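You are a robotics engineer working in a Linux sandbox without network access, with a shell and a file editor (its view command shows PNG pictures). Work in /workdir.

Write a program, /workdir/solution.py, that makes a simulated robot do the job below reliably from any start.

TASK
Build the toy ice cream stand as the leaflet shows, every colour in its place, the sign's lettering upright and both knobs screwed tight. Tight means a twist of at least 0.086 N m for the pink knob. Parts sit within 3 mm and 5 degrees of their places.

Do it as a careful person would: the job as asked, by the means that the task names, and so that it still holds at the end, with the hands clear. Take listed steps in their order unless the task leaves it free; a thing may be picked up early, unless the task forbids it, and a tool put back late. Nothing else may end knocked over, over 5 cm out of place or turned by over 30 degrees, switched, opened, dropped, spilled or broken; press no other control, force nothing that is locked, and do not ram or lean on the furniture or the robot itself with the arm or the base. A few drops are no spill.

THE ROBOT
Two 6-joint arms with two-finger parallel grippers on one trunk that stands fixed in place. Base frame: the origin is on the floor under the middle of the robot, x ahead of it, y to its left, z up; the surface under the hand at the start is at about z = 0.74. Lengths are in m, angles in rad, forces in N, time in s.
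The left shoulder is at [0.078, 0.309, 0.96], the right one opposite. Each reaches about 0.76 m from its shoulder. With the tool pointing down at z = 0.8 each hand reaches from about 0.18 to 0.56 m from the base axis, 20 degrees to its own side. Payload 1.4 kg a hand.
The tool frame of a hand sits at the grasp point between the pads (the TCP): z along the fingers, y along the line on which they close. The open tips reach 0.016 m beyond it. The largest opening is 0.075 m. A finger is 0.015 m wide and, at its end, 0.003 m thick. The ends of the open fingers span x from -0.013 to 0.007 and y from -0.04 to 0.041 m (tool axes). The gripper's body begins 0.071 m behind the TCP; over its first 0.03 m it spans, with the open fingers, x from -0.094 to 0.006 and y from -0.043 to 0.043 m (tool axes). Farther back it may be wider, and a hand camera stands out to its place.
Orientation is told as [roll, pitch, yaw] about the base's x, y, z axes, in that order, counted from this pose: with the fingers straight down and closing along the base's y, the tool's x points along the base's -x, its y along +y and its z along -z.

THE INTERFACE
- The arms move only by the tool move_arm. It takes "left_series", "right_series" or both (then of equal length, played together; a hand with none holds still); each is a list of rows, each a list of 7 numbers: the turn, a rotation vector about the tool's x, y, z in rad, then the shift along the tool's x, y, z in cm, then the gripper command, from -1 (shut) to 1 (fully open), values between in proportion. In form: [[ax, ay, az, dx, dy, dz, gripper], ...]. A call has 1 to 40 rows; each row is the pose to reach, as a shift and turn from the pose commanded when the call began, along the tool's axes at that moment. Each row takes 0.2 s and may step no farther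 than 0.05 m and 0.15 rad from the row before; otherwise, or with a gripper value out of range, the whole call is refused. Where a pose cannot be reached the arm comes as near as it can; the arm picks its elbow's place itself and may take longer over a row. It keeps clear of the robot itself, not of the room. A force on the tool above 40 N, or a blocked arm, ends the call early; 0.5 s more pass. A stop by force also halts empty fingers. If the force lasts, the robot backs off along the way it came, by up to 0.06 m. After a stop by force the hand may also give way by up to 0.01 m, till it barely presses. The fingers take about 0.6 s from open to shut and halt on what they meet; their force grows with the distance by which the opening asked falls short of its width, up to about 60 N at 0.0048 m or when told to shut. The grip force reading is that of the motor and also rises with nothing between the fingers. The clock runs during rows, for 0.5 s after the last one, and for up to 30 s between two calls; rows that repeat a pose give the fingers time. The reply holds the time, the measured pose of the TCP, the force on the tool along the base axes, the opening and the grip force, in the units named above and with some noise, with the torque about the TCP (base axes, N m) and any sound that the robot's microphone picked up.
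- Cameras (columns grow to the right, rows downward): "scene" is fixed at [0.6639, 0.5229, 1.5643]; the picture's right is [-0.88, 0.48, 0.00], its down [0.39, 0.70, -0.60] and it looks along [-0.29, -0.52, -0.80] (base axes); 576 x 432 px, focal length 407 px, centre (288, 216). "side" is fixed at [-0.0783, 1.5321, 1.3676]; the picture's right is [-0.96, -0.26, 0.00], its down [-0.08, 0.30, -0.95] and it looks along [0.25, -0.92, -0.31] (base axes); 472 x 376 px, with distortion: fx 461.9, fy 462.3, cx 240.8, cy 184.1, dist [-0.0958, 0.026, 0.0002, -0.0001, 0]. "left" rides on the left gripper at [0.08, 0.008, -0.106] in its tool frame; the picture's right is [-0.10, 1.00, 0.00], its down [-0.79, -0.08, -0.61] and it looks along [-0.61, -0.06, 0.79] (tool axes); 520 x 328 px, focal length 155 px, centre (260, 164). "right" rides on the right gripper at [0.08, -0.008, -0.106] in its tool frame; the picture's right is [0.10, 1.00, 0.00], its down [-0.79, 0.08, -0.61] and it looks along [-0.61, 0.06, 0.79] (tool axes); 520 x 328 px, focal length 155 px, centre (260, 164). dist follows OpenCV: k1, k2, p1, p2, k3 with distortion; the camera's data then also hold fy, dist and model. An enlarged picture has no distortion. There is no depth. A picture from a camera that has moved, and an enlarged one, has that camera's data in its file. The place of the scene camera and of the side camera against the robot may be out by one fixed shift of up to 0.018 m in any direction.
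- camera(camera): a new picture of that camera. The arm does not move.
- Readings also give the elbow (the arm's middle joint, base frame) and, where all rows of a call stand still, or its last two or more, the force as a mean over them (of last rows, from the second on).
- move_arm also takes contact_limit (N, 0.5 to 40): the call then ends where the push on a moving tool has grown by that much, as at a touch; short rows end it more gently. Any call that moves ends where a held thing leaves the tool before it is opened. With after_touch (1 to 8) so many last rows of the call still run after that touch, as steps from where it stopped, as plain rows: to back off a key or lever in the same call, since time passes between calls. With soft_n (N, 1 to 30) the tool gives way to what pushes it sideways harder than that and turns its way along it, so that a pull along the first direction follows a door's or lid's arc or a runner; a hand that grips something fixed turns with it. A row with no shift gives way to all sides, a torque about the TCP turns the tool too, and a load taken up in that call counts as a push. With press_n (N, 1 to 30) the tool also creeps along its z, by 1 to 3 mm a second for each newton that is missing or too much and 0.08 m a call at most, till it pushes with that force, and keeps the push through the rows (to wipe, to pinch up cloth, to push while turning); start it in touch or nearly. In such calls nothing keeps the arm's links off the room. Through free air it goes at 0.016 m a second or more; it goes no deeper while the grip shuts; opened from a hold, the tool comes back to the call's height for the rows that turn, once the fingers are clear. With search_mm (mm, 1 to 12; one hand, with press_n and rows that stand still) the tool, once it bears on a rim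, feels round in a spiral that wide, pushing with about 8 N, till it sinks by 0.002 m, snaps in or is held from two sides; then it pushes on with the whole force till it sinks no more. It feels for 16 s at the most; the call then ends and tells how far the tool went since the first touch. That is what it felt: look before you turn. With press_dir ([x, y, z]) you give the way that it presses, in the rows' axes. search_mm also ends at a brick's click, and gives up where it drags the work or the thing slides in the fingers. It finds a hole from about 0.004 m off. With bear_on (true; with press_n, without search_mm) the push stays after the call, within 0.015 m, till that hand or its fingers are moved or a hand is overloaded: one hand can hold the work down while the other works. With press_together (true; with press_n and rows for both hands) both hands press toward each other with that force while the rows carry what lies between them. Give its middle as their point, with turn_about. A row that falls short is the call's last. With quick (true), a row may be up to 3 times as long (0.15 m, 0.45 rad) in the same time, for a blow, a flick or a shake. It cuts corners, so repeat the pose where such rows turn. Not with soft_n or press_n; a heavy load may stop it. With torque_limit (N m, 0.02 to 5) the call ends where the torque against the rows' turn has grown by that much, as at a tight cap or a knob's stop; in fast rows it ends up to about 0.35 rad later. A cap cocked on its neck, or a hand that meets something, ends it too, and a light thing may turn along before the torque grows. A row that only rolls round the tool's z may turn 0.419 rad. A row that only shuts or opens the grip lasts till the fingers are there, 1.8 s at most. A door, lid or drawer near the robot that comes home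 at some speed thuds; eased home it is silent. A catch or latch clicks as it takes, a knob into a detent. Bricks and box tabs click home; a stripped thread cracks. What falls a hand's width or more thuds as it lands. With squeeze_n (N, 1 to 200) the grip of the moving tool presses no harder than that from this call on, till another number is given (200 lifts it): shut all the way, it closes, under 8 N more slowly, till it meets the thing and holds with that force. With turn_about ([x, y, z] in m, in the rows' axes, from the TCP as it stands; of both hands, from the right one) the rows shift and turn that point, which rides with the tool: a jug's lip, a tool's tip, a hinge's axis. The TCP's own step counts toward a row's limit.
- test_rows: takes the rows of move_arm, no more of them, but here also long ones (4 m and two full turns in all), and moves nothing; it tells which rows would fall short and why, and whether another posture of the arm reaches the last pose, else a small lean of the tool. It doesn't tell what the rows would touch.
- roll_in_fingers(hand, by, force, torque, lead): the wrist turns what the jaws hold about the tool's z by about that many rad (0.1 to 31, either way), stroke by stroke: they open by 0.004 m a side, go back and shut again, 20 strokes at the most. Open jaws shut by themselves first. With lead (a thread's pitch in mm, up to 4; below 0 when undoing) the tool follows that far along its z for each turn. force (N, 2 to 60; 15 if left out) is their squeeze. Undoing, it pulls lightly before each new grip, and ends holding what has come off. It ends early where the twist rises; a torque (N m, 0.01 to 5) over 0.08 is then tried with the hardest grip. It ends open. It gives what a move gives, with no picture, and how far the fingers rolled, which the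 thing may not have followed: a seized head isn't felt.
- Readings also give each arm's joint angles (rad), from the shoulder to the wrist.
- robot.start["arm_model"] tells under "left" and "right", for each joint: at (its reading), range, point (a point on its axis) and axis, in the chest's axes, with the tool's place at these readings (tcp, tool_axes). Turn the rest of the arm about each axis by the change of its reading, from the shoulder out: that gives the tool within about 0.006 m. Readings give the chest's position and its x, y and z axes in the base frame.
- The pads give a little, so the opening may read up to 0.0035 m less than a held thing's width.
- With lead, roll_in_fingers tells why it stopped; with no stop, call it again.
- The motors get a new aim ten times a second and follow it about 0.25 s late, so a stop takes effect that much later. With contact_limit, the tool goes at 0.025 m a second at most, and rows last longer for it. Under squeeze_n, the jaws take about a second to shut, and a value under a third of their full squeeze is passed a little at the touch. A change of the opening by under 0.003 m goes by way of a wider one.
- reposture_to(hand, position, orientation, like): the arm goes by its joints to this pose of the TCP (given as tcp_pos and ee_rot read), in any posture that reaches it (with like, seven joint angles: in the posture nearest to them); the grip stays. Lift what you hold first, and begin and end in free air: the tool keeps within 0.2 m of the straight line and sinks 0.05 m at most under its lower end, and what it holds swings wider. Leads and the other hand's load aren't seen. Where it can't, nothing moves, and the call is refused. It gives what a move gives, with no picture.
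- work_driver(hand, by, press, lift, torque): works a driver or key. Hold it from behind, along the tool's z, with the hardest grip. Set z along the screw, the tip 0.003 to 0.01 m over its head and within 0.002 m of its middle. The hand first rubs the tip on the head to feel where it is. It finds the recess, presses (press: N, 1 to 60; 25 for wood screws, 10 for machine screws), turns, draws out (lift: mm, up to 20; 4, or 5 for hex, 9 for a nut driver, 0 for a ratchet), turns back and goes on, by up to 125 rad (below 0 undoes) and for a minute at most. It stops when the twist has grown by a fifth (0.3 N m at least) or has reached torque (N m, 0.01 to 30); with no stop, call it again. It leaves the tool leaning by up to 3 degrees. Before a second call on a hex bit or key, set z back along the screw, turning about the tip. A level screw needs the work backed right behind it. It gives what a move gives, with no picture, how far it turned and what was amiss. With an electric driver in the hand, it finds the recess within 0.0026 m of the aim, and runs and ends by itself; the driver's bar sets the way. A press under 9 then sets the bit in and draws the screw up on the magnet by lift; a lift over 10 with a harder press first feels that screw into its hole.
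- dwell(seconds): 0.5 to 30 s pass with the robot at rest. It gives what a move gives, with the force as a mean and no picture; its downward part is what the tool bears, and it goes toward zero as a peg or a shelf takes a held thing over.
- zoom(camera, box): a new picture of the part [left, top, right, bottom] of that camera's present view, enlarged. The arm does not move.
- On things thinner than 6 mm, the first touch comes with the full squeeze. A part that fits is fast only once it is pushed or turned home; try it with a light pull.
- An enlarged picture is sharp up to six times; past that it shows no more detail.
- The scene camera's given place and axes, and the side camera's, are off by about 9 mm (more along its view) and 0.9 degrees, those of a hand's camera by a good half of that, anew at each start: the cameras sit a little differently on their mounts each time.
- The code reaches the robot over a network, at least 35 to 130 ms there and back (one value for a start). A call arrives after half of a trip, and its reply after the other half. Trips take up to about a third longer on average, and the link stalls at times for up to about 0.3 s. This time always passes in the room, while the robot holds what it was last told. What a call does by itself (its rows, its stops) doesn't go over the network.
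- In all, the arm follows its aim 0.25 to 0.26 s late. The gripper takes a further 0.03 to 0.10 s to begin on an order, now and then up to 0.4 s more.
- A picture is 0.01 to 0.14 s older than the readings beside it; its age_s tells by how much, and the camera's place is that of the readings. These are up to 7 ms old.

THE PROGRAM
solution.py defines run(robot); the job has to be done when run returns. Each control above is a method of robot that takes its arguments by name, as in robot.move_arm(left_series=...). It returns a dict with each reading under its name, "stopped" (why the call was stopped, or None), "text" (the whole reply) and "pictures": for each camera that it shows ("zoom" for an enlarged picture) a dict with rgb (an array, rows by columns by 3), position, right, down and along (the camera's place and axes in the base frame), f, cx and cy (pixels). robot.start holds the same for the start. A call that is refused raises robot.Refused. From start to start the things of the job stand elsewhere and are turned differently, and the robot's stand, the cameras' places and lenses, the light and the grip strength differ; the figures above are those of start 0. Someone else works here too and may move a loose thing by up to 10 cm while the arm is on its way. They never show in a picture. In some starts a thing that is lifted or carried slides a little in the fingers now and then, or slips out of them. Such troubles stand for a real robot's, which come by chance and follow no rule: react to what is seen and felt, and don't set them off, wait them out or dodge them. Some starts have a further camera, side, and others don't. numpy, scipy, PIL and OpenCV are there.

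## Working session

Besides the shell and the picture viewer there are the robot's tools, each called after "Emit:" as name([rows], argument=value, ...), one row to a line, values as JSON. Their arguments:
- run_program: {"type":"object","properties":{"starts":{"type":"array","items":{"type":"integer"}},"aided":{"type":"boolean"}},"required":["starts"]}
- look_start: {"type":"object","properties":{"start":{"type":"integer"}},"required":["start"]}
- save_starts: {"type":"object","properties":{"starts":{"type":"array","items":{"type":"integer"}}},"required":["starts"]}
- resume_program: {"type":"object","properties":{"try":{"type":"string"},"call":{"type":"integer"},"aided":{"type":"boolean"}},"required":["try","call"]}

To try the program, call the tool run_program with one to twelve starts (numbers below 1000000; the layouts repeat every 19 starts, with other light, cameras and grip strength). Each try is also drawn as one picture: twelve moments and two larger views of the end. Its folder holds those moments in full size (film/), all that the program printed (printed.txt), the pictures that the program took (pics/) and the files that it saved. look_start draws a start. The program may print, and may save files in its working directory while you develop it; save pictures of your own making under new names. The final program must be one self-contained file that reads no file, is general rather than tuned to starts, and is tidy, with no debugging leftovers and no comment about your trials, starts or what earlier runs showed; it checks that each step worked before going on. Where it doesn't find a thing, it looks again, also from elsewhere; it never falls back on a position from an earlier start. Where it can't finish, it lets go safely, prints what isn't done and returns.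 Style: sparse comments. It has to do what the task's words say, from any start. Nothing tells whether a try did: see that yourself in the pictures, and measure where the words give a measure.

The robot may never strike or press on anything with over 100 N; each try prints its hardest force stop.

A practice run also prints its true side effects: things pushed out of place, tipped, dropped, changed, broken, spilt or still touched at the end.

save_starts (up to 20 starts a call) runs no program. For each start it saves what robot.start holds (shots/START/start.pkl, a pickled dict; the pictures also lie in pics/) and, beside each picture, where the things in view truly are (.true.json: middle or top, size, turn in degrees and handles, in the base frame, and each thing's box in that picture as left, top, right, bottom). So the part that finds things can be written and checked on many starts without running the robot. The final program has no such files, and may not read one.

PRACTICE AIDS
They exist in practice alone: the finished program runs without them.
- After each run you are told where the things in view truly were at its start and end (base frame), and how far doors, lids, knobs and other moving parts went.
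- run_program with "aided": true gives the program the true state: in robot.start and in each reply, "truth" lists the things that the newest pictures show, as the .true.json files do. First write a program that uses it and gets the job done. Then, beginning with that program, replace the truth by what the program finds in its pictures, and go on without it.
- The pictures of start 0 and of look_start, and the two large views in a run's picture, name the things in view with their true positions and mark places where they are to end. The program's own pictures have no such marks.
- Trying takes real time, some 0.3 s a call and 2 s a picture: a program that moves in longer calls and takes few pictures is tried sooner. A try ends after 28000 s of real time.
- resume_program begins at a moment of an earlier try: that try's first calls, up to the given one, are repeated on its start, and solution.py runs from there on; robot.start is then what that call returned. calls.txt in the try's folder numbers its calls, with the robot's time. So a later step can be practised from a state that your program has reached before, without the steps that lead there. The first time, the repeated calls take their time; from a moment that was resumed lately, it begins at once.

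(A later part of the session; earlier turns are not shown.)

```bash
cd /workdir; ls; wc -l src/*; cat build.sh; cat src/a_geo.py src/b_parts.py
```

```text
base0.py
build.sh
cal.pkl
dev.py
e1.py
e10.py
e11.py
e12.py
e13.py
e14.py
e2.py
e3.py
e4.py
e5.py
e6.py
e7.py
e8.py
e9.py
ed.py
exp.py
kin.py
lg.py
mont.py
old
pics
runs
shots
solution.py
src
start0
t1.py
v
  140 src/a_geo.py
  165 src/b_parts.py
  210 src/c_view.py
  226 src/d_arm.py
  116 src/e_find.py
   25 src/x_dev.py
  882 total
cd /workdir; cat "$@" > solution.py; python3 -c "import ast;ast.parse(open('solution.py').read())"; date
"""Builds the toy ice cream stand: cones, scoops, toppings, posts, sign and knobs.

Everything is measured by fitting the outlines of the known parts to the pictures. The counter
serves as the target that calibrates both arms and the fixed cameras.
"""
import cv2
import numpy as np
from scipy.spatial import ConvexHull
from scipy.spatial.transform import Rotation

TABLE = 0.74
UP = np.array([0.0, 0.0, 1.0])
DOWNWARD = np.diag([-1.0, 1.0, -1.0])
SIDES = ("left", "right")
norm = np.linalg.norm


class Trouble(Exception):
    """A step did not work."""


# ---------------------------------------------------------------- geometry

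def mat(v):
    return Rotation.from_rotvec(v).as_matrix()


def vec(R):
    return Rotation.from_matrix(R).as_rotvec()


def rz(a):
    return mat(np.multiply.outer(a, UP))


def unit(v):
    return v / np.maximum(norm(v, axis=-1, keepdims=True), 1e-12)


def skew(v):
    return np.array([[0, -v[2], v[1]], [v[2], 0, -v[0]], [-v[1], v[0], 0]])


def wrap(a, period=2 * np.pi):
    return (a + period / 2) % period - period / 2


def heading(v):
    return np.arctan2(v[..., 1], v[..., 0])


def tool_axes(yaw, tilt):
    """Fingers pointing down, leaning by tilt toward the direction yaw."""
    return rz(yaw) @ mat(np.multiply.outer(tilt, [0.0, -1.0, 0.0])) @ DOWNWARD


def swing(a, b):
    """The least turn that takes the unit vector a to b."""
    c = np.cross(a, b)
    return mat(unit(c) * np.arctan2(norm(c), a @ b))


def spread(*sd):
    return np.diag(np.square(sd))


class Pose:
    """A place and its axes, or an array of them."""

    def __init__(self, p, R=None):
        self.p = np.array(p, float)
        self.R = np.eye(3) if R is None else R

    def __call__(self, points):
        p = self.p[..., None, :] if np.ndim(points) > 1 else self.p
        return np.asarray(points) @ np.swapaxes(self.R, -1, -2) + p

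    def __mul__(self, other):
        return Pose((self.R @ other.p[..., None])[..., 0] + self.p, self.R @ other.R)

    def __getitem__(self, k):
        return Pose(self.p[k], self.R[k])

    def inv(self):
        back = np.swapaxes(self.R, -1, -2)
        return Pose(-(back @ self.p[..., None])[..., 0], back)

    def shifted(self, d):
        return Pose(self.p + d, self.R)

    def raised(self, dz):
        return self.shifted(dz * UP)

    def twisted(self, x, about=None):
        """Shifted by x[:3] and turned by x[3:] round a point."""
        about = self.p if about is None else about
        turn = mat(x[3:])
        return Pose(about + turn @ (self.p - about) + x[:3], turn @ self.R)

    def minus(self, other):
        return np.r_[self.p - other.p, vec(self.R @ other.R.T)]

    @property
    def yaw(self):
        return heading(self.R[..., 0])

    @property
    def lean(self):
        return np.arccos(np.clip(self.R[..., 2, 2], -1, 1))


def stack(poses):
    return Pose([p.p for p in poses], np.array([p.R for p in poses]))


def between(poses, step, turn):
    """The poses with more put in, so that no step is longer than this."""
    way = [poses[0]]
    for a, b in zip(poses, poses[1:]):
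        d = b.minus(a)
        n = int(np.ceil(max(norm(d[:3]) / step, norm(d[3:]) / turn, 1e-6)))
        way += [a.twisted(d * k / n) for k in range(1, n + 1)]
    return way


class Frame:
    """An uncertain pose that may ride on another. Its covariance is told in its own axes."""

    def __init__(self, local, cov=None, parent=None):
        self.local, self.cov, self.parent = local, cov, parent

    @property
    def pose(self):
        return self.parent.pose * self.local if self.parent else self.local

    def line(self):
        return [self] + (self.parent.line() if self.parent else [])

    def put(self, pose, cov, parent=None):
        self.local, self.cov, self.parent = parent.pose.inv() * pose if parent else pose, cov, parent


# ---------------------------------------------------------------- the parts (sizes in mm)

# hue in degrees, how far it may stray, least and most saturation, least and most brightness
COLOURS = {
    "counter": (40, 8, 0.28, 0.85, 0.45, 1.0),
    "wood": (34, 6, 0.55, 1.0, 0.20, 1.0),
    "peg": (34, 10, 0.35, 1.0, 0.15, 1.0),
    "white": (0, 180, 0.0, 0.25, 0.42, 1.0),
    "pink": (-16, 11, 0.33, 0.62, 0.35, 1.0),
    "magenta": (-13, 7, 0.62, 0.92, 0.22, 1.0),
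    "red": (-1, 4, 0.72, 1.0, 0.18, 1.0),
    "orange": (20, 7, 0.70, 1.0, 0.28, 1.0),
    "brown": (15, 7, 0.52, 1.0, 0.06, 0.38),
    "yellow": (51, 6, 0.56, 1.0, 0.32, 1.0),
    "green": (104, 15, 0.35, 0.75, 0.22, 1.0),
    "mint": (138, 22, 0.17, 0.45, 0.15, 1.0),
    "blue": (203, 10, 0.42, 0.85, 0.28, 1.0),
    "purple": (277, 18, 0.40, 0.95, 0.15, 1.0),
    "dark": (0, 180, 0.0, 1.0, 0.0, 0.2),
}


def ring(radius, z=0.0, x=0.0, y=0.0, n=32):
    a = np.arange(n) * 2 * np.pi / n
    return np.c_[x + radius * np.cos(a), y + radius * np.sin(a), np.full(n, z)] / 1000


def oblong(dx, dy, z=0.0, x=0.0, y=0.0):
    return np.array([[x + i * dx, y + j * dy, z] for i, j in ((-1, -1), (1, -1), (1, 1), (-1, 1))]) / 1000


class Piece:
    """A convex lump of one colour; rough is how far its true outline may stray from it."""

    def __init__(self, colour, vertices, turned=False, rough=0.0001):
        self.colour, self.vertices, self.turned, self.rough = colour, vertices, turned, rough
        self.hull = ConvexHull(vertices)
        self.planes = np.unique(self.hull.equations.round(7), axis=0)
        low, high = vertices.min(0), vertices.max(0)
        self.centre, self.half = (low + high) / 2, (high - low) / 2
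        self.radius = norm(vertices - self.centre, axis=1).max()

    def surface(self, count):
        """Points scattered over it, with their normals."""
        rng, corners = np.random.default_rng(0), self.vertices[self.hull.simplices]
        area = norm(np.cross(corners[:, 1] - corners[:, 0], corners[:, 2] - corners[:, 0]), axis=1)
        k = rng.choice(len(area), count, p=area / area.sum())
        return (corners[k] * rng.dirichlet([1, 1, 1], count)[..., None]).sum(1), self.hull.equations[k, :3]

    def crossing(self, eye, points, margin):
        """Where the rays from the eye (0) to the points (1) enter it; infinity where they miss."""
        a = self.planes[:, :3] @ eye + self.planes[:, 3] - margin
        b = points @ self.planes[:, :3].T + self.planes[:, 3] - margin
        t = a / np.where(a == b, 1e-12, a - b)
        enter, leave = np.where(a >= b, t, 0).max(1), np.where(a < b, t, np.inf).min(1)
        return np.where(enter < leave, enter, np.inf)

    def distance(self, points):
        """From the cylinder or box round it."""
        d = abs(points - self.centre)
        if self.turned:
            d = np.stack([np.hypot(d[..., 0], d[..., 1]), d[..., 2]], -1) - self.half[1:]
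        else:
            d = d - self.half
        return norm(np.maximum(d, 0), axis=-1) + np.minimum(d.max(-1), 0)


def lathe(colour, *profile, rough=0.0001):
    return Piece(colour, np.vstack([ring(r, z) for r, z in profile]), True, rough)


def block(colour, dx, dy, low, high, x=0.0, y=0.0, rough=0.0001):
    return Piece(colour, np.vstack([oblong(dx, dy, z, x, y) for z in (low, high)]), False, rough)


class Rim:
    """The border of a flat face, with the face on its left. A chamfer adds a second, sunken loop."""

    def __init__(self, colour, loop, normal=UP, sunken=None):
        self.colour, self.loop, self.normal, self.sunken = colour, loop, np.array(normal), sunken


def hole(colour, loop, sunken):
    return Rim(colour, loop[::-1], UP, sunken[::-1])


def thinned(points, gap, most):
    chosen, distance = [], np.full(len(points), np.inf)
    while len(chosen) < most and distance.max() > gap:
        chosen.append(points[distance.argmax()])
        distance = np.minimum(distance, norm(points - chosen[-1], axis=1))
    return np.array(chosen)


class Shape:
    """turns: how many ways round its axis look alike (0: any). grips: (height, width) pairs."""

    def __init__(self, pieces, rims=(), turns=0, grips=()):
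        self.pieces, self.rims, self.turns, self.grips = pieces, rims, turns, np.array(grips) / 1000
        self.vertices = np.vstack([p.vertices for p in pieces])
        low, high = self.vertices.min(0), self.vertices.max(0)
        self.centre, self.height = (low + high) / 2, high[2]
        self.radius = norm(self.vertices - self.centre, axis=1).max()
        self.skin = thinned(np.vstack([self.vertices] + [p.surface(300)[0] for p in pieces]), 0.012, 120)


def peg(z):
    return lathe("peg", (4.9, z), (4.9, z + 9.3), (3.6, z + 11))


def scoop(colour):
    dome = lathe(colour, (19.5, 5), (21.8, 13), (21.9, 19), (19.4, 25.9), (14.8, 31.6), (10.8, 34))
    return Shape([dome, peg(34), lathe(colour, (19, 0), (23.2, 3.8), (20.5, 5.5), rough=0.001)], grips=[(17, 44)])


def label(side):
    loop = oblong(100 * -side, 18, 0, 0, 20)[:, [0, 2, 1]] + [0, 0.011 * side, 0]
    return Rim("magenta", loop, [0, side, 0])


ROUND_HOLES = [(x, -28.5) for x in (-70, 0, 70)]
SQUARE_HOLES = [(x, 44.5) for x in (-118, 118)]
SHAPES = {
    "counter": Shape(
        [block("counter", 140, 68, 0, 36, rough=0.0008)],
        [Rim("counter", oblong(140, 68, 36))]
        + [hole("counter", ring(18, 36, *h), ring(16.5, 34.5, *h)) for h in ROUND_HOLES]
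        + [hole("counter", oblong(11.2, 11.2, 36, *h), oblong(9.7, 9.7, 34.5, *h)) for h in SQUARE_HOLES], turns=1),
    "cone": Shape([lathe("wood", (22, 43), (22, 55), (21, 56)), peg(56),
                   lathe("wood", (15.9, 20), (20.1, 43)), lathe("wood", (15, 0), (15.9, 1.2), (15.9, 20))],
                  grips=[(50, 44)]),
    **{name: scoop(name) for name in ("pink", "yellow", "blue", "brown", "green", "purple")},
    "swirl": Shape([lathe("white", (13, 0), (15.5, 6.5), (14.8, 13), (8.1, 26.6), (1.6, 35.2), rough=0.0007)], grips=[(11, 29)]),
    "cherry": Shape([lathe("red", (9.1, 0), (12.9, 4.6), (14, 11.3), (13.6, 17.8), (9, 25), (5, 27))], grips=[(13, 28)]),
    "toffee": Shape([lathe("orange", (10.3, 0), (11.3, 1), (11.3, 37), (10.3, 38))], grips=[(22, 23)]),
    "knob": Shape([lathe("magenta", (15.1, 0), (15.5, 2), (15.4, 14.1), (12.2, 20.1), (4, 23), rough=0.0004)], grips=[(11, 31)]),
    "post": Shape([block("mint", 9, 9, 0, 156), lathe("peg", (5, 156), (5, 210), (3.5, 212))], turns=4,
                  grips=[(140, 18), (172, 10)]),
    "sign": Shape([block("white", 135, 11, 0, 40)],
                  [label(1), label(-1)] + [Rim("white", ring(5.9, 40, x)[::-1]) for x, _ in SQUARE_HOLES],
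                  turns=2, grips=[(26, 22)]),
    "holder": Shape([block("wood", 51, 30, 0, 20, rough=0.001)], turns=2),
    "leaflet": Shape([block("white", 2, 210, 0, 297, 2, rough=0.001), block(None, 50, 200, 20, 200, 55)], turns=1),
}


class Thing(Frame):
    def __init__(self, kind, pose, cov=None, parent=None):
        super().__init__(pose, cov, parent)
        self.kind, self.shape = kind, SHAPES[kind]

    @property
    def centre(self):
        return self.pose(self.shape.centre)

    def solids(self):
        pose = self.pose
        return [(piece, pose, self) for piece in self.shape.pieces]

    def loosen(self, sideways, height, lean, yaw):
        """Sets its uncertainty, told in the world's axes."""
        axes = np.kron(np.eye(2), self.pose.R)
        self.cov = axes.T @ spread(sideways, sideways, height, lean, lean, yaw) @ axes
```

```bash
cd /workdir; cat src/c_view.py src/d_arm.py
```

```text
# ---------------------------------------------------------------- pictures and outlines

def camera_pose(picture):
    axes = np.array([picture["right"], picture["down"], picture["along"]]).T
    return Pose(picture["position"], Rotation.from_matrix(axes).as_matrix())


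def likeness(rgb, limits):
    """How well colours fit their limits, from 0 to 1."""
    hsv = cv2.cvtColor(np.float32(rgb / 255).reshape(-1, 1, 3), cv2.COLOR_RGB2HSV).reshape(rgb.shape)
    hue, stray, pale, deep, dark, bright = np.moveaxis(np.asarray(limits, np.float32), -1, 0)
    h, s, v = np.moveaxis(hsv, -1, 0)
    off = np.maximum.reduce([(abs(wrap(h - hue, 360)) - stray) / (2 + 0.3 * stray), (pale - s) / 0.06,
                             (s - deep) / 0.06, (dark - v) / (0.01 + 0.25 * dark), (v - bright) / 0.15])
    return np.exp(-np.maximum(off, 0) ** 2)


class View:
    """A picture, the frame of its camera, and the robot's solids that may hide things in it."""

    def __init__(self, picture, frame, screens=()):
        self.rgb, self.frame, self.screens = np.float32(picture["rgb"]), frame, list(screens)
        self.f, self.centre = picture["f"], np.array([picture["cx"], picture["cy"]]) - 0.5
        self.size = np.array(self.rgb.shape[1::-1])
        self.soft = cv2.GaussianBlur(self.rgb, (0, 0), 0.7)

    def pixels(self, points):
        pose = self.frame.pose
        q = (np.asarray(points) - pose.p) @ pose.R
        return self.f * q[..., :2] / np.maximum(q[..., 2:], 1e-3) + self.centre

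    def rays(self, pixels):
        u = (np.asarray(pixels, float) - self.centre) / self.f
        return np.concatenate([u, np.ones(u.shape[:-1] + (1,))], -1) @ self.frame.pose.R.T

    def at_height(self, pixels, z):
        d, eye = self.rays(pixels), self.frame.pose.p
        return eye + d * ((z - eye[2]) / np.minimum(d[..., 2:], -1e-3))

    def scale(self, points):
        """Pixels to the metre at these points."""
        pose = self.frame.pose
        return self.f / np.maximum((points - pose.p) @ pose.R[:, 2], 1e-3)

    def inside(self, pixels, margin=0):
        return ((pixels >= margin) & (pixels <= self.size - 1 - margin)).all(-1)

    def sample(self, pixels, image=None):
        image, u = self.soft if image is None else image, np.float32(pixels).reshape(len(pixels), -1, 2)
        found = cv2.remap(image, u, None, cv2.INTER_LINEAR, borderMode=cv2.BORDER_REPLICATE)
        return found.reshape(pixels.shape[:-1] + image.shape[2:])

    def hidden(self, points, solids, owner=None, colours=None):
        """Which points lie behind a solid or, given their colours, in front of one of the same colour."""
        eye, covered = self.frame.pose.p, np.zeros(len(points), bool)
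        rays = unit(points - eye)
        for piece, pose, whose in solids:
            near = ~covered & (norm(np.cross(pose(piece.centre) - eye, rays), axis=1) < piece.radius + 0.01)
            if near.any():
                back = pose.inv()
                t = piece.crossing(back(eye), back(points[near]), -0.0002 if whose is owner else 3 * piece.rough)
                covered[near] = t < (0.999 if colours is None else np.where(colours[near] == piece.colour, 1.5, 0.999))
        return covered


def along(view, loop, gap):
    """Evenly spaced points on a loop: the side that each lies on, and how far along it."""
    u = view.pixels(loop)
    length = np.minimum(norm(np.roll(u, -1, 0) - u, axis=1), 1500)
    ends = np.r_[0, np.cumsum(length)]
    n = int(np.clip(ends[-1] / gap, 6, 140))
    return np.interp((np.arange(n) + 0.5) / n * ends[-1], ends, np.arange(len(ends)))


def on_loop(view, loop, marks):
    """The points at these marks, and the picture's normals to the right of the loop."""
    k = marks.astype(int) % len(loop)
    side = np.roll(loop, -1, 0)[k] - loop[k]
    points = loop[k] + side * (marks % 1)[:, None]
    t = unit(view.pixels(points + 1e-3 * side) - view.pixels(points))
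    return points, np.c_[-t[:, 1], t[:, 0]]


class Outline:
    """The edge points of a thing that a view should show, with normals that point out of its colour."""

    def __init__(self, view, thing, solids=(), gap=5.0):
        pose, eye, parts = thing.pose, view.frame.pose.p, []
        for piece in (piece for piece in thing.shape.pieces if piece.colour):
            vertices = pose(piece.vertices)
            loop = vertices[cv2.convexHull(np.float32(view.pixels(vertices)), clockwise=True, returnPoints=False)[:, 0]]
            points, normals = on_loop(view, loop, along(view, loop, gap))
            own = [solid for solid in thing.solids() if solid[0] is not piece]
            shown = ~view.hidden(points, own, thing, np.full(len(points), piece.colour))
            parts.append((points[shown], normals[shown], piece.colour, piece.rough, False))
        for rim in thing.shape.rims:
            loop = pose(rim.loop)
            if unit(eye - loop[0]) @ pose.R @ rim.normal > 0.15:
                marks = along(view, loop, gap)
                points, normals = on_loop(view, loop, marks)
                if rim.sunken is not None:
                    deeper = on_loop(view, pose(rim.sunken), marks)[0]
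                    seen = ((view.pixels(deeper) - view.pixels(points)) * normals).sum(1) > 0
                    points[seen] = deeper[seen]
                parts.append((points, normals, rim.colour, 0.0001, True))
        points, normals = (np.vstack([part[k] for part in parts]) for k in (0, 1))
        colours, rough, rims = (np.concatenate([np.full(len(part[0]), part[k]) for part in parts]) for k in (2, 3, 4))
        keep = view.inside(view.pixels(points), 4) & (view.scale(points) < view.f / 0.02)
        others = [solid for solid in [*solids, *view.screens] if solid[2] is not thing]
        keep[keep] = ~view.hidden(points[keep], others, thing, colours[keep])
        self.view, self.thing, self.share = view, thing, keep.mean()
        self.points, self.normals, self.rough, self.rims = points[keep], normals[keep], rough[keep], rims[keep]
        self.limits = np.array([COLOURS[c] for c in colours[keep]]).reshape(-1, 6)
        self.pixels, self.scale = view.pixels(self.points), view.scale(self.points)

    def slopes(self, frame):
        """How far each point moves along its normal as a frame that carries it shifts and turns."""
        camera, pose = self.view.frame.pose, frame.pose
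        lean = ((self.pixels - self.view.centre) * self.normals).sum(1) / self.view.f
        g = (np.c_[self.normals, -lean] * self.scale[:, None]) @ camera.R.T
        return np.c_[g @ pose.R, np.cross(self.points - pose.p, g) @ pose.R]

    def trace(self, reach, choices=5):
        """The likeliest edges within reach of each point, as offsets along its normal and their merits."""
        s = np.arange(-np.ceil(reach.max()) - 5, np.ceil(reach.max()) + 5.1, 0.7)
        line = self.pixels[:, None] + s[None, :, None] * self.normals[:, None]
        across = np.c_[-self.normals[:, 1], self.normals[:, 0]][:, None]
        colour = sum(self.view.sample(line + k * across) for k in (-1, 0, 1)) / 3
        change = np.gradient(colour, s, axis=1)
        grey = change.mean(2, keepdims=True)
        strength = np.sqrt(grey[..., 0] ** 2 + 1.5 * ((change - grey) ** 2).sum(2))
        like = likeness(colour, self.limits[:, None])
        inner = np.maximum(np.roll(like, 3, 1), np.roll(like, 5, 1))
        outer = np.minimum(np.roll(like, -3, 1), np.roll(like, -5, 1))
        darker = self.rims[:, None] & (grey[..., 0] < 0)
        merit = strength ** 2 / (strength ** 2 + 25) * (0.15 + 0.85 * inner) * (1 - 0.75 * outer * ~darker)
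        before, after = np.roll(strength, 1, 1), np.roll(strength, -1, 1)
        merit *= (strength > before) & (strength >= after) & (abs(s) <= reach[:, None]) & self.view.inside(line, 1)
        peak = s + 0.35 * (before - after) / np.minimum(before + after - 2 * strength, -1e-6)
        best = np.argsort(-merit * np.exp(-0.5 * (s / reach[:, None]) ** 2), 1)[:, :choices]
        return np.take_along_axis(peak, best, 1), np.take_along_axis(merit, best, 1)

    def slide(self, offsets, merits, reach, blur):
        """The shift of the whole outline that puts most of it on edges, and its mean merit there."""
        steps = np.linspace(-reach, reach, 2 * int(np.clip(reach / np.median(blur), 1, 10)) + 1)
        shifts = np.stack(np.meshgrid(steps, steps), -1).reshape(-1, 2)
        k = slice(None, None, 1 + len(offsets) // 120)
        miss = np.float32((offsets[k] - (shifts @ self.normals[k].T)[..., None]) / blur[k, None])
        score = (merits[k] / (1 + miss ** 2)).max(2).mean(1) * (1 - 0.1 * (shifts ** 2).sum(1) / reach ** 2)
        return shifts[score.argmax()], score.max()


def fit(views, things, solids=lambda: (), rounds=5):
    """Refines all uncertain frames of the views and things together.

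    Returns, for each view and thing, the number of edge points looked for and the share that was found.
    """
    frames = []
    for frame in [f for item in [v.frame for v in views] + list(things) for f in item.line()]:
        if frame.cov is not None and frame not in frames:
            frames.append(frame)
    pairs = [(view, thing) for view in views for thing in things]
    n = 6 * len(frames)
    prior = np.diag(np.r_[np.zeros(n), np.full(len(pairs), 1 / 0.3 ** 2)])
    for k, frame in enumerate(frames):
        prior[6 * k:6 * k + 6, 6 * k:6 * k + 6] = np.linalg.inv(frame.cov)
    origin, x, wide = [f.local for f in frames], np.zeros(len(prior)), np.linalg.inv(prior)
    information, report = prior, {}
    for turn in range(rounds):
        around, rows, report = solids(), [], {pair: (0, 0.0) for pair in pairs}
        for k, (view, thing) in enumerate(pairs):
            outline = Outline(view, thing, around)
            if len(outline.points) < 4:
                continue
            J = np.zeros((len(outline.points), len(x)))
            for i, frame in enumerate(frames):
                sign = (frame in thing.line()) - (frame in view.frame.line())
                if sign:
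                    J[:, 6 * i:6 * i + 6] = sign * outline.slopes(frame)
            J[:, n + k] = 1
            noise = np.hypot(0.45, outline.rough * outline.scale)
            doubt = np.sqrt(((J @ wide) * J).sum(1)) * (0.45 ** turn if turn < rounds - 1 else 0)
            reach, guess = np.minimum(3 * (doubt + noise) + 1.5, 70), np.zeros(len(J))
            offsets, merits = outline.trace(reach)
            if np.median(doubt) > 2.5:
                doubt = np.minimum(doubt, 25) / 2.5
                guess = outline.normals @ outline.slide(offsets, merits, np.median(reach), noise + doubt / 2)[0]
            rows.append((J, offsets - x[n + k], merits, noise, doubt, guess, np.full(len(J), k)))
        if not rows:
            break
        J, offsets, merits, noise, doubt, guess, owner = (np.concatenate(column) for column in zip(*rows))
        for cool in (1, 0.7, 0.5, 0.35, 0.25, 0.15, 0.1):
            sd = np.hypot(1.5 * noise, doubt * cool)[:, None]
            weights = merits * np.exp(-0.5 * ((offsets - guess[:, None]) / sd) ** 2)
            total = weights.sum(1) + 1e-9
            trust = total / (total + 0.12)
            w = trust / (4 * noise ** 2 + (doubt * cool) ** 2)
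            information = prior + J.T @ (J * w[:, None])
            step = np.linalg.solve(information, J.T @ (w * (weights * offsets).sum(1) / total) - prior @ x)
            guess = J @ step
        x = x + step
        for k, frame in enumerate(frames):
            frame.local = origin[k] * Pose(x[6 * k:6 * k + 3], mat(x[6 * k + 3:6 * k + 6]))
        report.update({pairs[k]: ((owner == k).sum(), (trust[owner == k] > 0.5).mean()) for k in set(owner)})
    cov = np.linalg.inv(information)
    for k, frame in enumerate(frames):
        frame.cov = cov[6 * k:6 * k + 6, 6 * k:6 * k + 6]
    return report


# ---------------------------------------------------------------- arms

class Chain:
    """Nominal kinematics of one arm."""
    OFFSET, UPPER, FORE, LINK, HAND = 0.02, 0.264, (-0.06, 0.245), 0.074, np.array([0.044, 0.0, 0.1662])
    JOINTS = [0, 1, 3, 4, 5, 6]

    def __init__(self, model, chest):
        self.range = np.array(model["range"])[self.JOINTS]
        self.base = np.array([*model["point"][0][:2], 0.0]) + chest
        self.sign = np.sign(model["axis"][0][2])

    def solve(self, p, R):
        """Joint angles, the margin to the limits, and the places of elbow, forearm end and wrist."""
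        wrist = p - R @ self.HAND
        w = wrist - self.base
        azimuth = heading(w)
        out = np.stack([np.cos(azimuth), np.sin(azimuth), 0 * azimuth], -1)
        x, z = R[..., 0], R[..., 2]
        pitch = np.arctan2((z * out).sum(-1), z[..., 2]) % (2 * np.pi)
        q5 = np.arccos(np.clip(self.sign * (z * np.cross(UP, out)).sum(-1), -1, 1))
        sin, cos = np.sin(pitch)[..., None], np.cos(pitch)[..., None]
        e = out * cos - UP * sin
        q6 = self.sign * np.arctan2((np.cross(e, x) * z).sum(-1), (e * x).sum(-1))
        end = wrist - self.LINK * (out * sin + UP * cos)
        r, h = ((end - self.base) * out).sum(-1) - self.OFFSET, end[..., 2] - self.base[2]
        fore = np.hypot(*self.FORE)
        bend = np.arccos(np.clip((r * r + h * h - self.UPPER ** 2 - fore ** 2) / (2 * self.UPPER * fore), -1, 1))
        q2 = np.arctan2(r, h) - np.arctan2(fore * np.sin(bend), self.UPPER + fore * np.cos(bend))
        q3 = bend - np.arctan2(*self.FORE)
        q = np.stack([self.sign * azimuth, q2, q3, pitch - q2 - q3, q5, q6], -1)
        margin = np.minimum(q - self.range[:, 0], self.range[:, 1] - q).min(-1)
        margin = np.minimum(margin, np.minimum(q3 - 0.5, 1.2 - abs(q5 - np.pi / 2)))
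        elbow = self.base + out * (self.OFFSET + self.UPPER * np.sin(q2))[..., None] \
            + UP * self.UPPER * np.cos(q2)[..., None]
        return q, margin, (elbow, end, wrist)

    def links(self, pose):
        """Each joint's point, its link's axes and its own axis."""
        q, _, (elbow, end, wrist) = self.solve(pose.p, pose.R)
        turn = rz(self.sign * q[0])
        R = [np.eye(3), turn] + [turn @ mat([0, a, 0]) for a in np.cumsum(q[1:4])]
        R.append(R[4] @ mat([self.sign * q[4], 0, 0]))
        points = [self.base, self.base + turn[:, 0] * self.OFFSET, elbow, end, wrist, wrist]
        axes = [UP * self.sign] + [turn[:, 1]] * 3 + [R[4][:, 0] * self.sign, pose.R[:, 2] * self.sign]
        return q, list(zip(points, R, axes))


class Bend:
    """Bayesian linear model of how far the hand truly lies from its readings."""
    WAVES, NOISE = 40, np.array([0.0004] * 3 + [0.0013] * 3)

    def __init__(self, chain):
        self.chain = chain
        rng = np.random.default_rng(0)
        self.wave, self.phase = rng.normal(size=(self.WAVES, 6)), rng.uniform(0, 2 * np.pi, self.WAVES)
        n = self.features(Pose(chain.base + [0.3, 0, -0.1], DOWNWARD), 0.0).shape[1]
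        self.mean, self.cov = np.zeros(n), np.eye(n)

    def features(self, pose, play):
        q, links = self.chain.links(pose)
        zero, columns = np.zeros((3, 3)), []
        for i, (point, R, axis) in enumerate(links):
            joint = np.r_[np.cross(axis, pose.p - point), axis][:, None]
            columns += [np.r_[-skew(pose.p - point) @ R, R] * 0.007, np.r_[R, zero] * 0.0015, joint * 0.023]
            if i == 0:
                columns += [joint * play * 0.002, np.r_[np.eye(3), zero] * 0.01]
        waves = np.cos(self.wave @ q + self.phase) * np.sqrt(2 / self.WAVES)
        return np.hstack(columns + [np.r_[pose.R, zero] * 0.006, np.r_[zero, pose.R] * 0.008,
                                    np.kron(np.diag([0.0006] * 3 + [0.004] * 3), waves)])

    def error(self, pose, play):
        return self.features(pose, play) @ self.mean

    def spread(self, pose, play):
        A = self.features(pose, play)
        return A @ self.cov @ A.T + np.diag(self.NOISE ** 2)

    def learn(self, pose, play, pull, information):
        """Takes in a sighting, given as its information and its pull away from the prediction."""
        A = self.features(pose, play)
        gain = self.cov @ A.T @ np.linalg.inv(np.eye(6) + information @ self.spread(pose, play))
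        self.mean = self.mean + gain @ pull
        self.cov = self.cov - gain @ information @ A @ self.cov


# the finger's cross-sections along the tool: z, least and most x, thickness
FINGER = [(16, -9, 4, 3), (-14, -38, 6, 8), (-50, -75, 6, 23), (-70, -94, 6, 40)]


def finger(side, low, high):
    return Piece("dark", np.array([[x, side * y, z] for z, back, front, thick in (low, high)
                                   for x in (back, front) for y in (0, thick)]) / 1000, rough=0.0003)


FINGERS = {side: [finger(side, *pair) for pair in zip(FINGER, FINGER[1:])] for side in (-1, 1)}
HAND = [block("dark", 50, 56, -105, -71, -44, rough=0.0005), block("dark", 34, 34, -200, -105, -44, rough=0.001),
        block("dark", 30, 30, -196, -136, -90, rough=0.001)]
LENS = [block("dark", 16, 16, -131, -99, 88, rough=0.001), block("dark", 45, 8, -150, -112, 30, rough=0.001)]
LIMBS = [block("dark", 40, 40, -35, 1000 * length + 35, rough=0.002) for length in (0.074, 0.252, 0.264)]
SHAPES["tip-1"], SHAPES["tip1"] = Shape(FINGERS[-1][:1]), Shape(FINGERS[1][:1])


def zoom_box(frame, picture, points, most):
    """The part of a camera's picture that holds these points."""
    q = frame.pose.inv()(points)
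    u = picture["f"] * q[:, :2] / np.maximum(q[:, 2:], 0.01) + [picture["cx"], picture["cy"]]
    size = np.array(picture["rgb"].shape[1::-1], float)
    low, high = np.clip(u.min(0), 0, size), np.clip(u.max(0), 0, size)
    span = size * np.clip(((high - low) / size).max(), 1 / most, 1)
    low = np.clip((low + high - span) / 2, 0, size - span)
    return [int(round(v)) for v in (*low, *(low + span))]


def cube(centre, radius):
    return centre + radius * np.array([[x, y, z] for x in (-1, 1) for y in (-1, 1) for z in (-1, 1)])


class Camera:
    def __init__(self, robot, name, frame=None):
        self.robot, self.name, self.first = robot, name, robot.start["pictures"][name]
        self.frame = frame or Frame(camera_pose(self.first), spread(0.012, 0.012, 0.02, 0.014, 0.014, 0.014))

    def take(self, points, most=6.0):
        box = zoom_box(self.frame, self.first, points, most)
        return self.robot.zoom(camera=self.name, box=box)["pictures"]["zoom"]


class Arm:
    """One arm, moved by where its fingers truly are."""

    def __init__(self, robot, side):
        self.robot, self.side = robot, side
        start = robot.start
        self.chain = Chain(start["arm_model"][side], np.array(start["chest position"]))
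        self.bend = Bend(self.chain)
        self.play, self.azimuth, self.fingers = 0.0, None, Pose(np.zeros(3))
        self.hand, self.held = Frame(None), None
        self.opening = start[side + "_width"]
        self.note(start)
        self.command = self.read
        self.mount = self.read.inv() * camera_pose(start["pictures"][side])
        self.camera = Camera(robot, side, Frame(self.mount, None, self.hand))

    def note(self, reply):
        side = self.side
        self.width, self.force = reply[side + "_width"], np.array(reply[side + "_force"])
        self.torque, self.text = np.array(reply[side + "_torque"]), reply["text"]
        self.set_reading(Pose(reply[side + "_tcp_pos"],
                              Rotation.from_euler("xyz", reply[side + "_ee_rot"]).as_matrix() @ DOWNWARD))

    def set_reading(self, read):
        azimuth = self.chain.solve(read.p, read.R)[0][0]
        if self.azimuth is not None:
            self.play = np.clip(self.play + (azimuth - self.azimuth) / 0.002, -1, 1)
        self.read, self.azimuth, pose = read, azimuth, self.true(read)
        axes = np.kron(np.eye(2), pose.R)
        self.hand.put(pose, axes.T @ self.bend.spread(read, self.play) @ axes)

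    def true(self, read):
        return read.twisted(self.bend.error(read, self.play)) * self.fingers

    @property
    def pose(self):
        return self.hand.local

    def reading_for(self, pose):
        goal = read = pose * self.fingers.inv()
        for _ in range(3):
            read = goal.twisted(-self.bend.error(read, self.play))
        return read

    def learn(self):
        """Teaches the model of the arm what a fit has found out about the hand."""
        axes = np.kron(np.eye(2), self.pose.R)
        after, before = np.linalg.inv(axes @ self.hand.cov @ axes.T), self.bend.spread(self.read, self.play)
        change = (self.pose * self.fingers.inv()).minus(self.read) - self.bend.error(self.read, self.play)
        self.bend.learn(self.read, self.play, after @ change, after - np.linalg.inv(before))

    def solids(self, own_view=False):
        pose = self.pose
        found = [(piece, pose * Pose([0, side * self.width / 2, 0]), self) for side in (-1, 1) for piece in FINGERS[side]]
        found += [(piece, pose, self) for piece in HAND + ([] if own_view else LENS)]
        elbow, end, wrist = self.chain.solve(pose.p, pose.R)[2]
        joints = [wrist, end, elbow, self.chain.base]
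        return found + [(limb, Pose(a, swing(UP, unit(b - a))), self) for limb, a, b in zip(LIMBS, joints, joints[1:])]

    def call(self, name, **options):
        reply = getattr(self.robot, name)(**options)
        self.note(reply)
        return reply

    def send(self, reads, **options):
        """Plays poses, given as readings, as the rows of one call."""
        grip = float(np.clip(2 * self.opening / 0.075 - 1, -1, 1))
        steps = [self.command.inv() * r for r in reads]
        rows = [[*map(float, vec(s.R)), *map(float, 100 * s.p), grip] for s in steps]
        reply = self.call("move_arm", **{self.side + "_series": rows}, **options)
        if "press_n" in options or "soft_n" in options:
            self.command = self.read
        elif reply["stopped"]:
            way = between([self.command, *reads], 0.0005, 0.005)
            self.command = min(way, key=lambda r: norm(r.minus(self.read) * [1, 1, 1, 0.1, 0.1, 0.1]))
        else:
            self.command = reads[-1]
        return reply["stopped"]

    def follow(self, reads, step=0.035, turn=0.12, rest=0, **options):
        rows = between([self.command, *reads], step, turn)[1:] + [reads[-1]] * rest
        for k in range(0, len(rows), 40):
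            stopped = self.send(rows[k:k + 40], **options)
            if stopped:
                return stopped
        return None

    def move(self, *poses, **options):
        return self.follow([self.reading_for(p) for p in poses], **options)

    def nudge(self, shift, turn=(0, 0, 0), about=None, **options):
        return self.follow([self.command.twisted(np.r_[shift, turn], about)], **options)

    def open_to(self, width, rest=2, **options):
        self.opening = width
        return self.send([self.command] * (1 + rest), **options)
```

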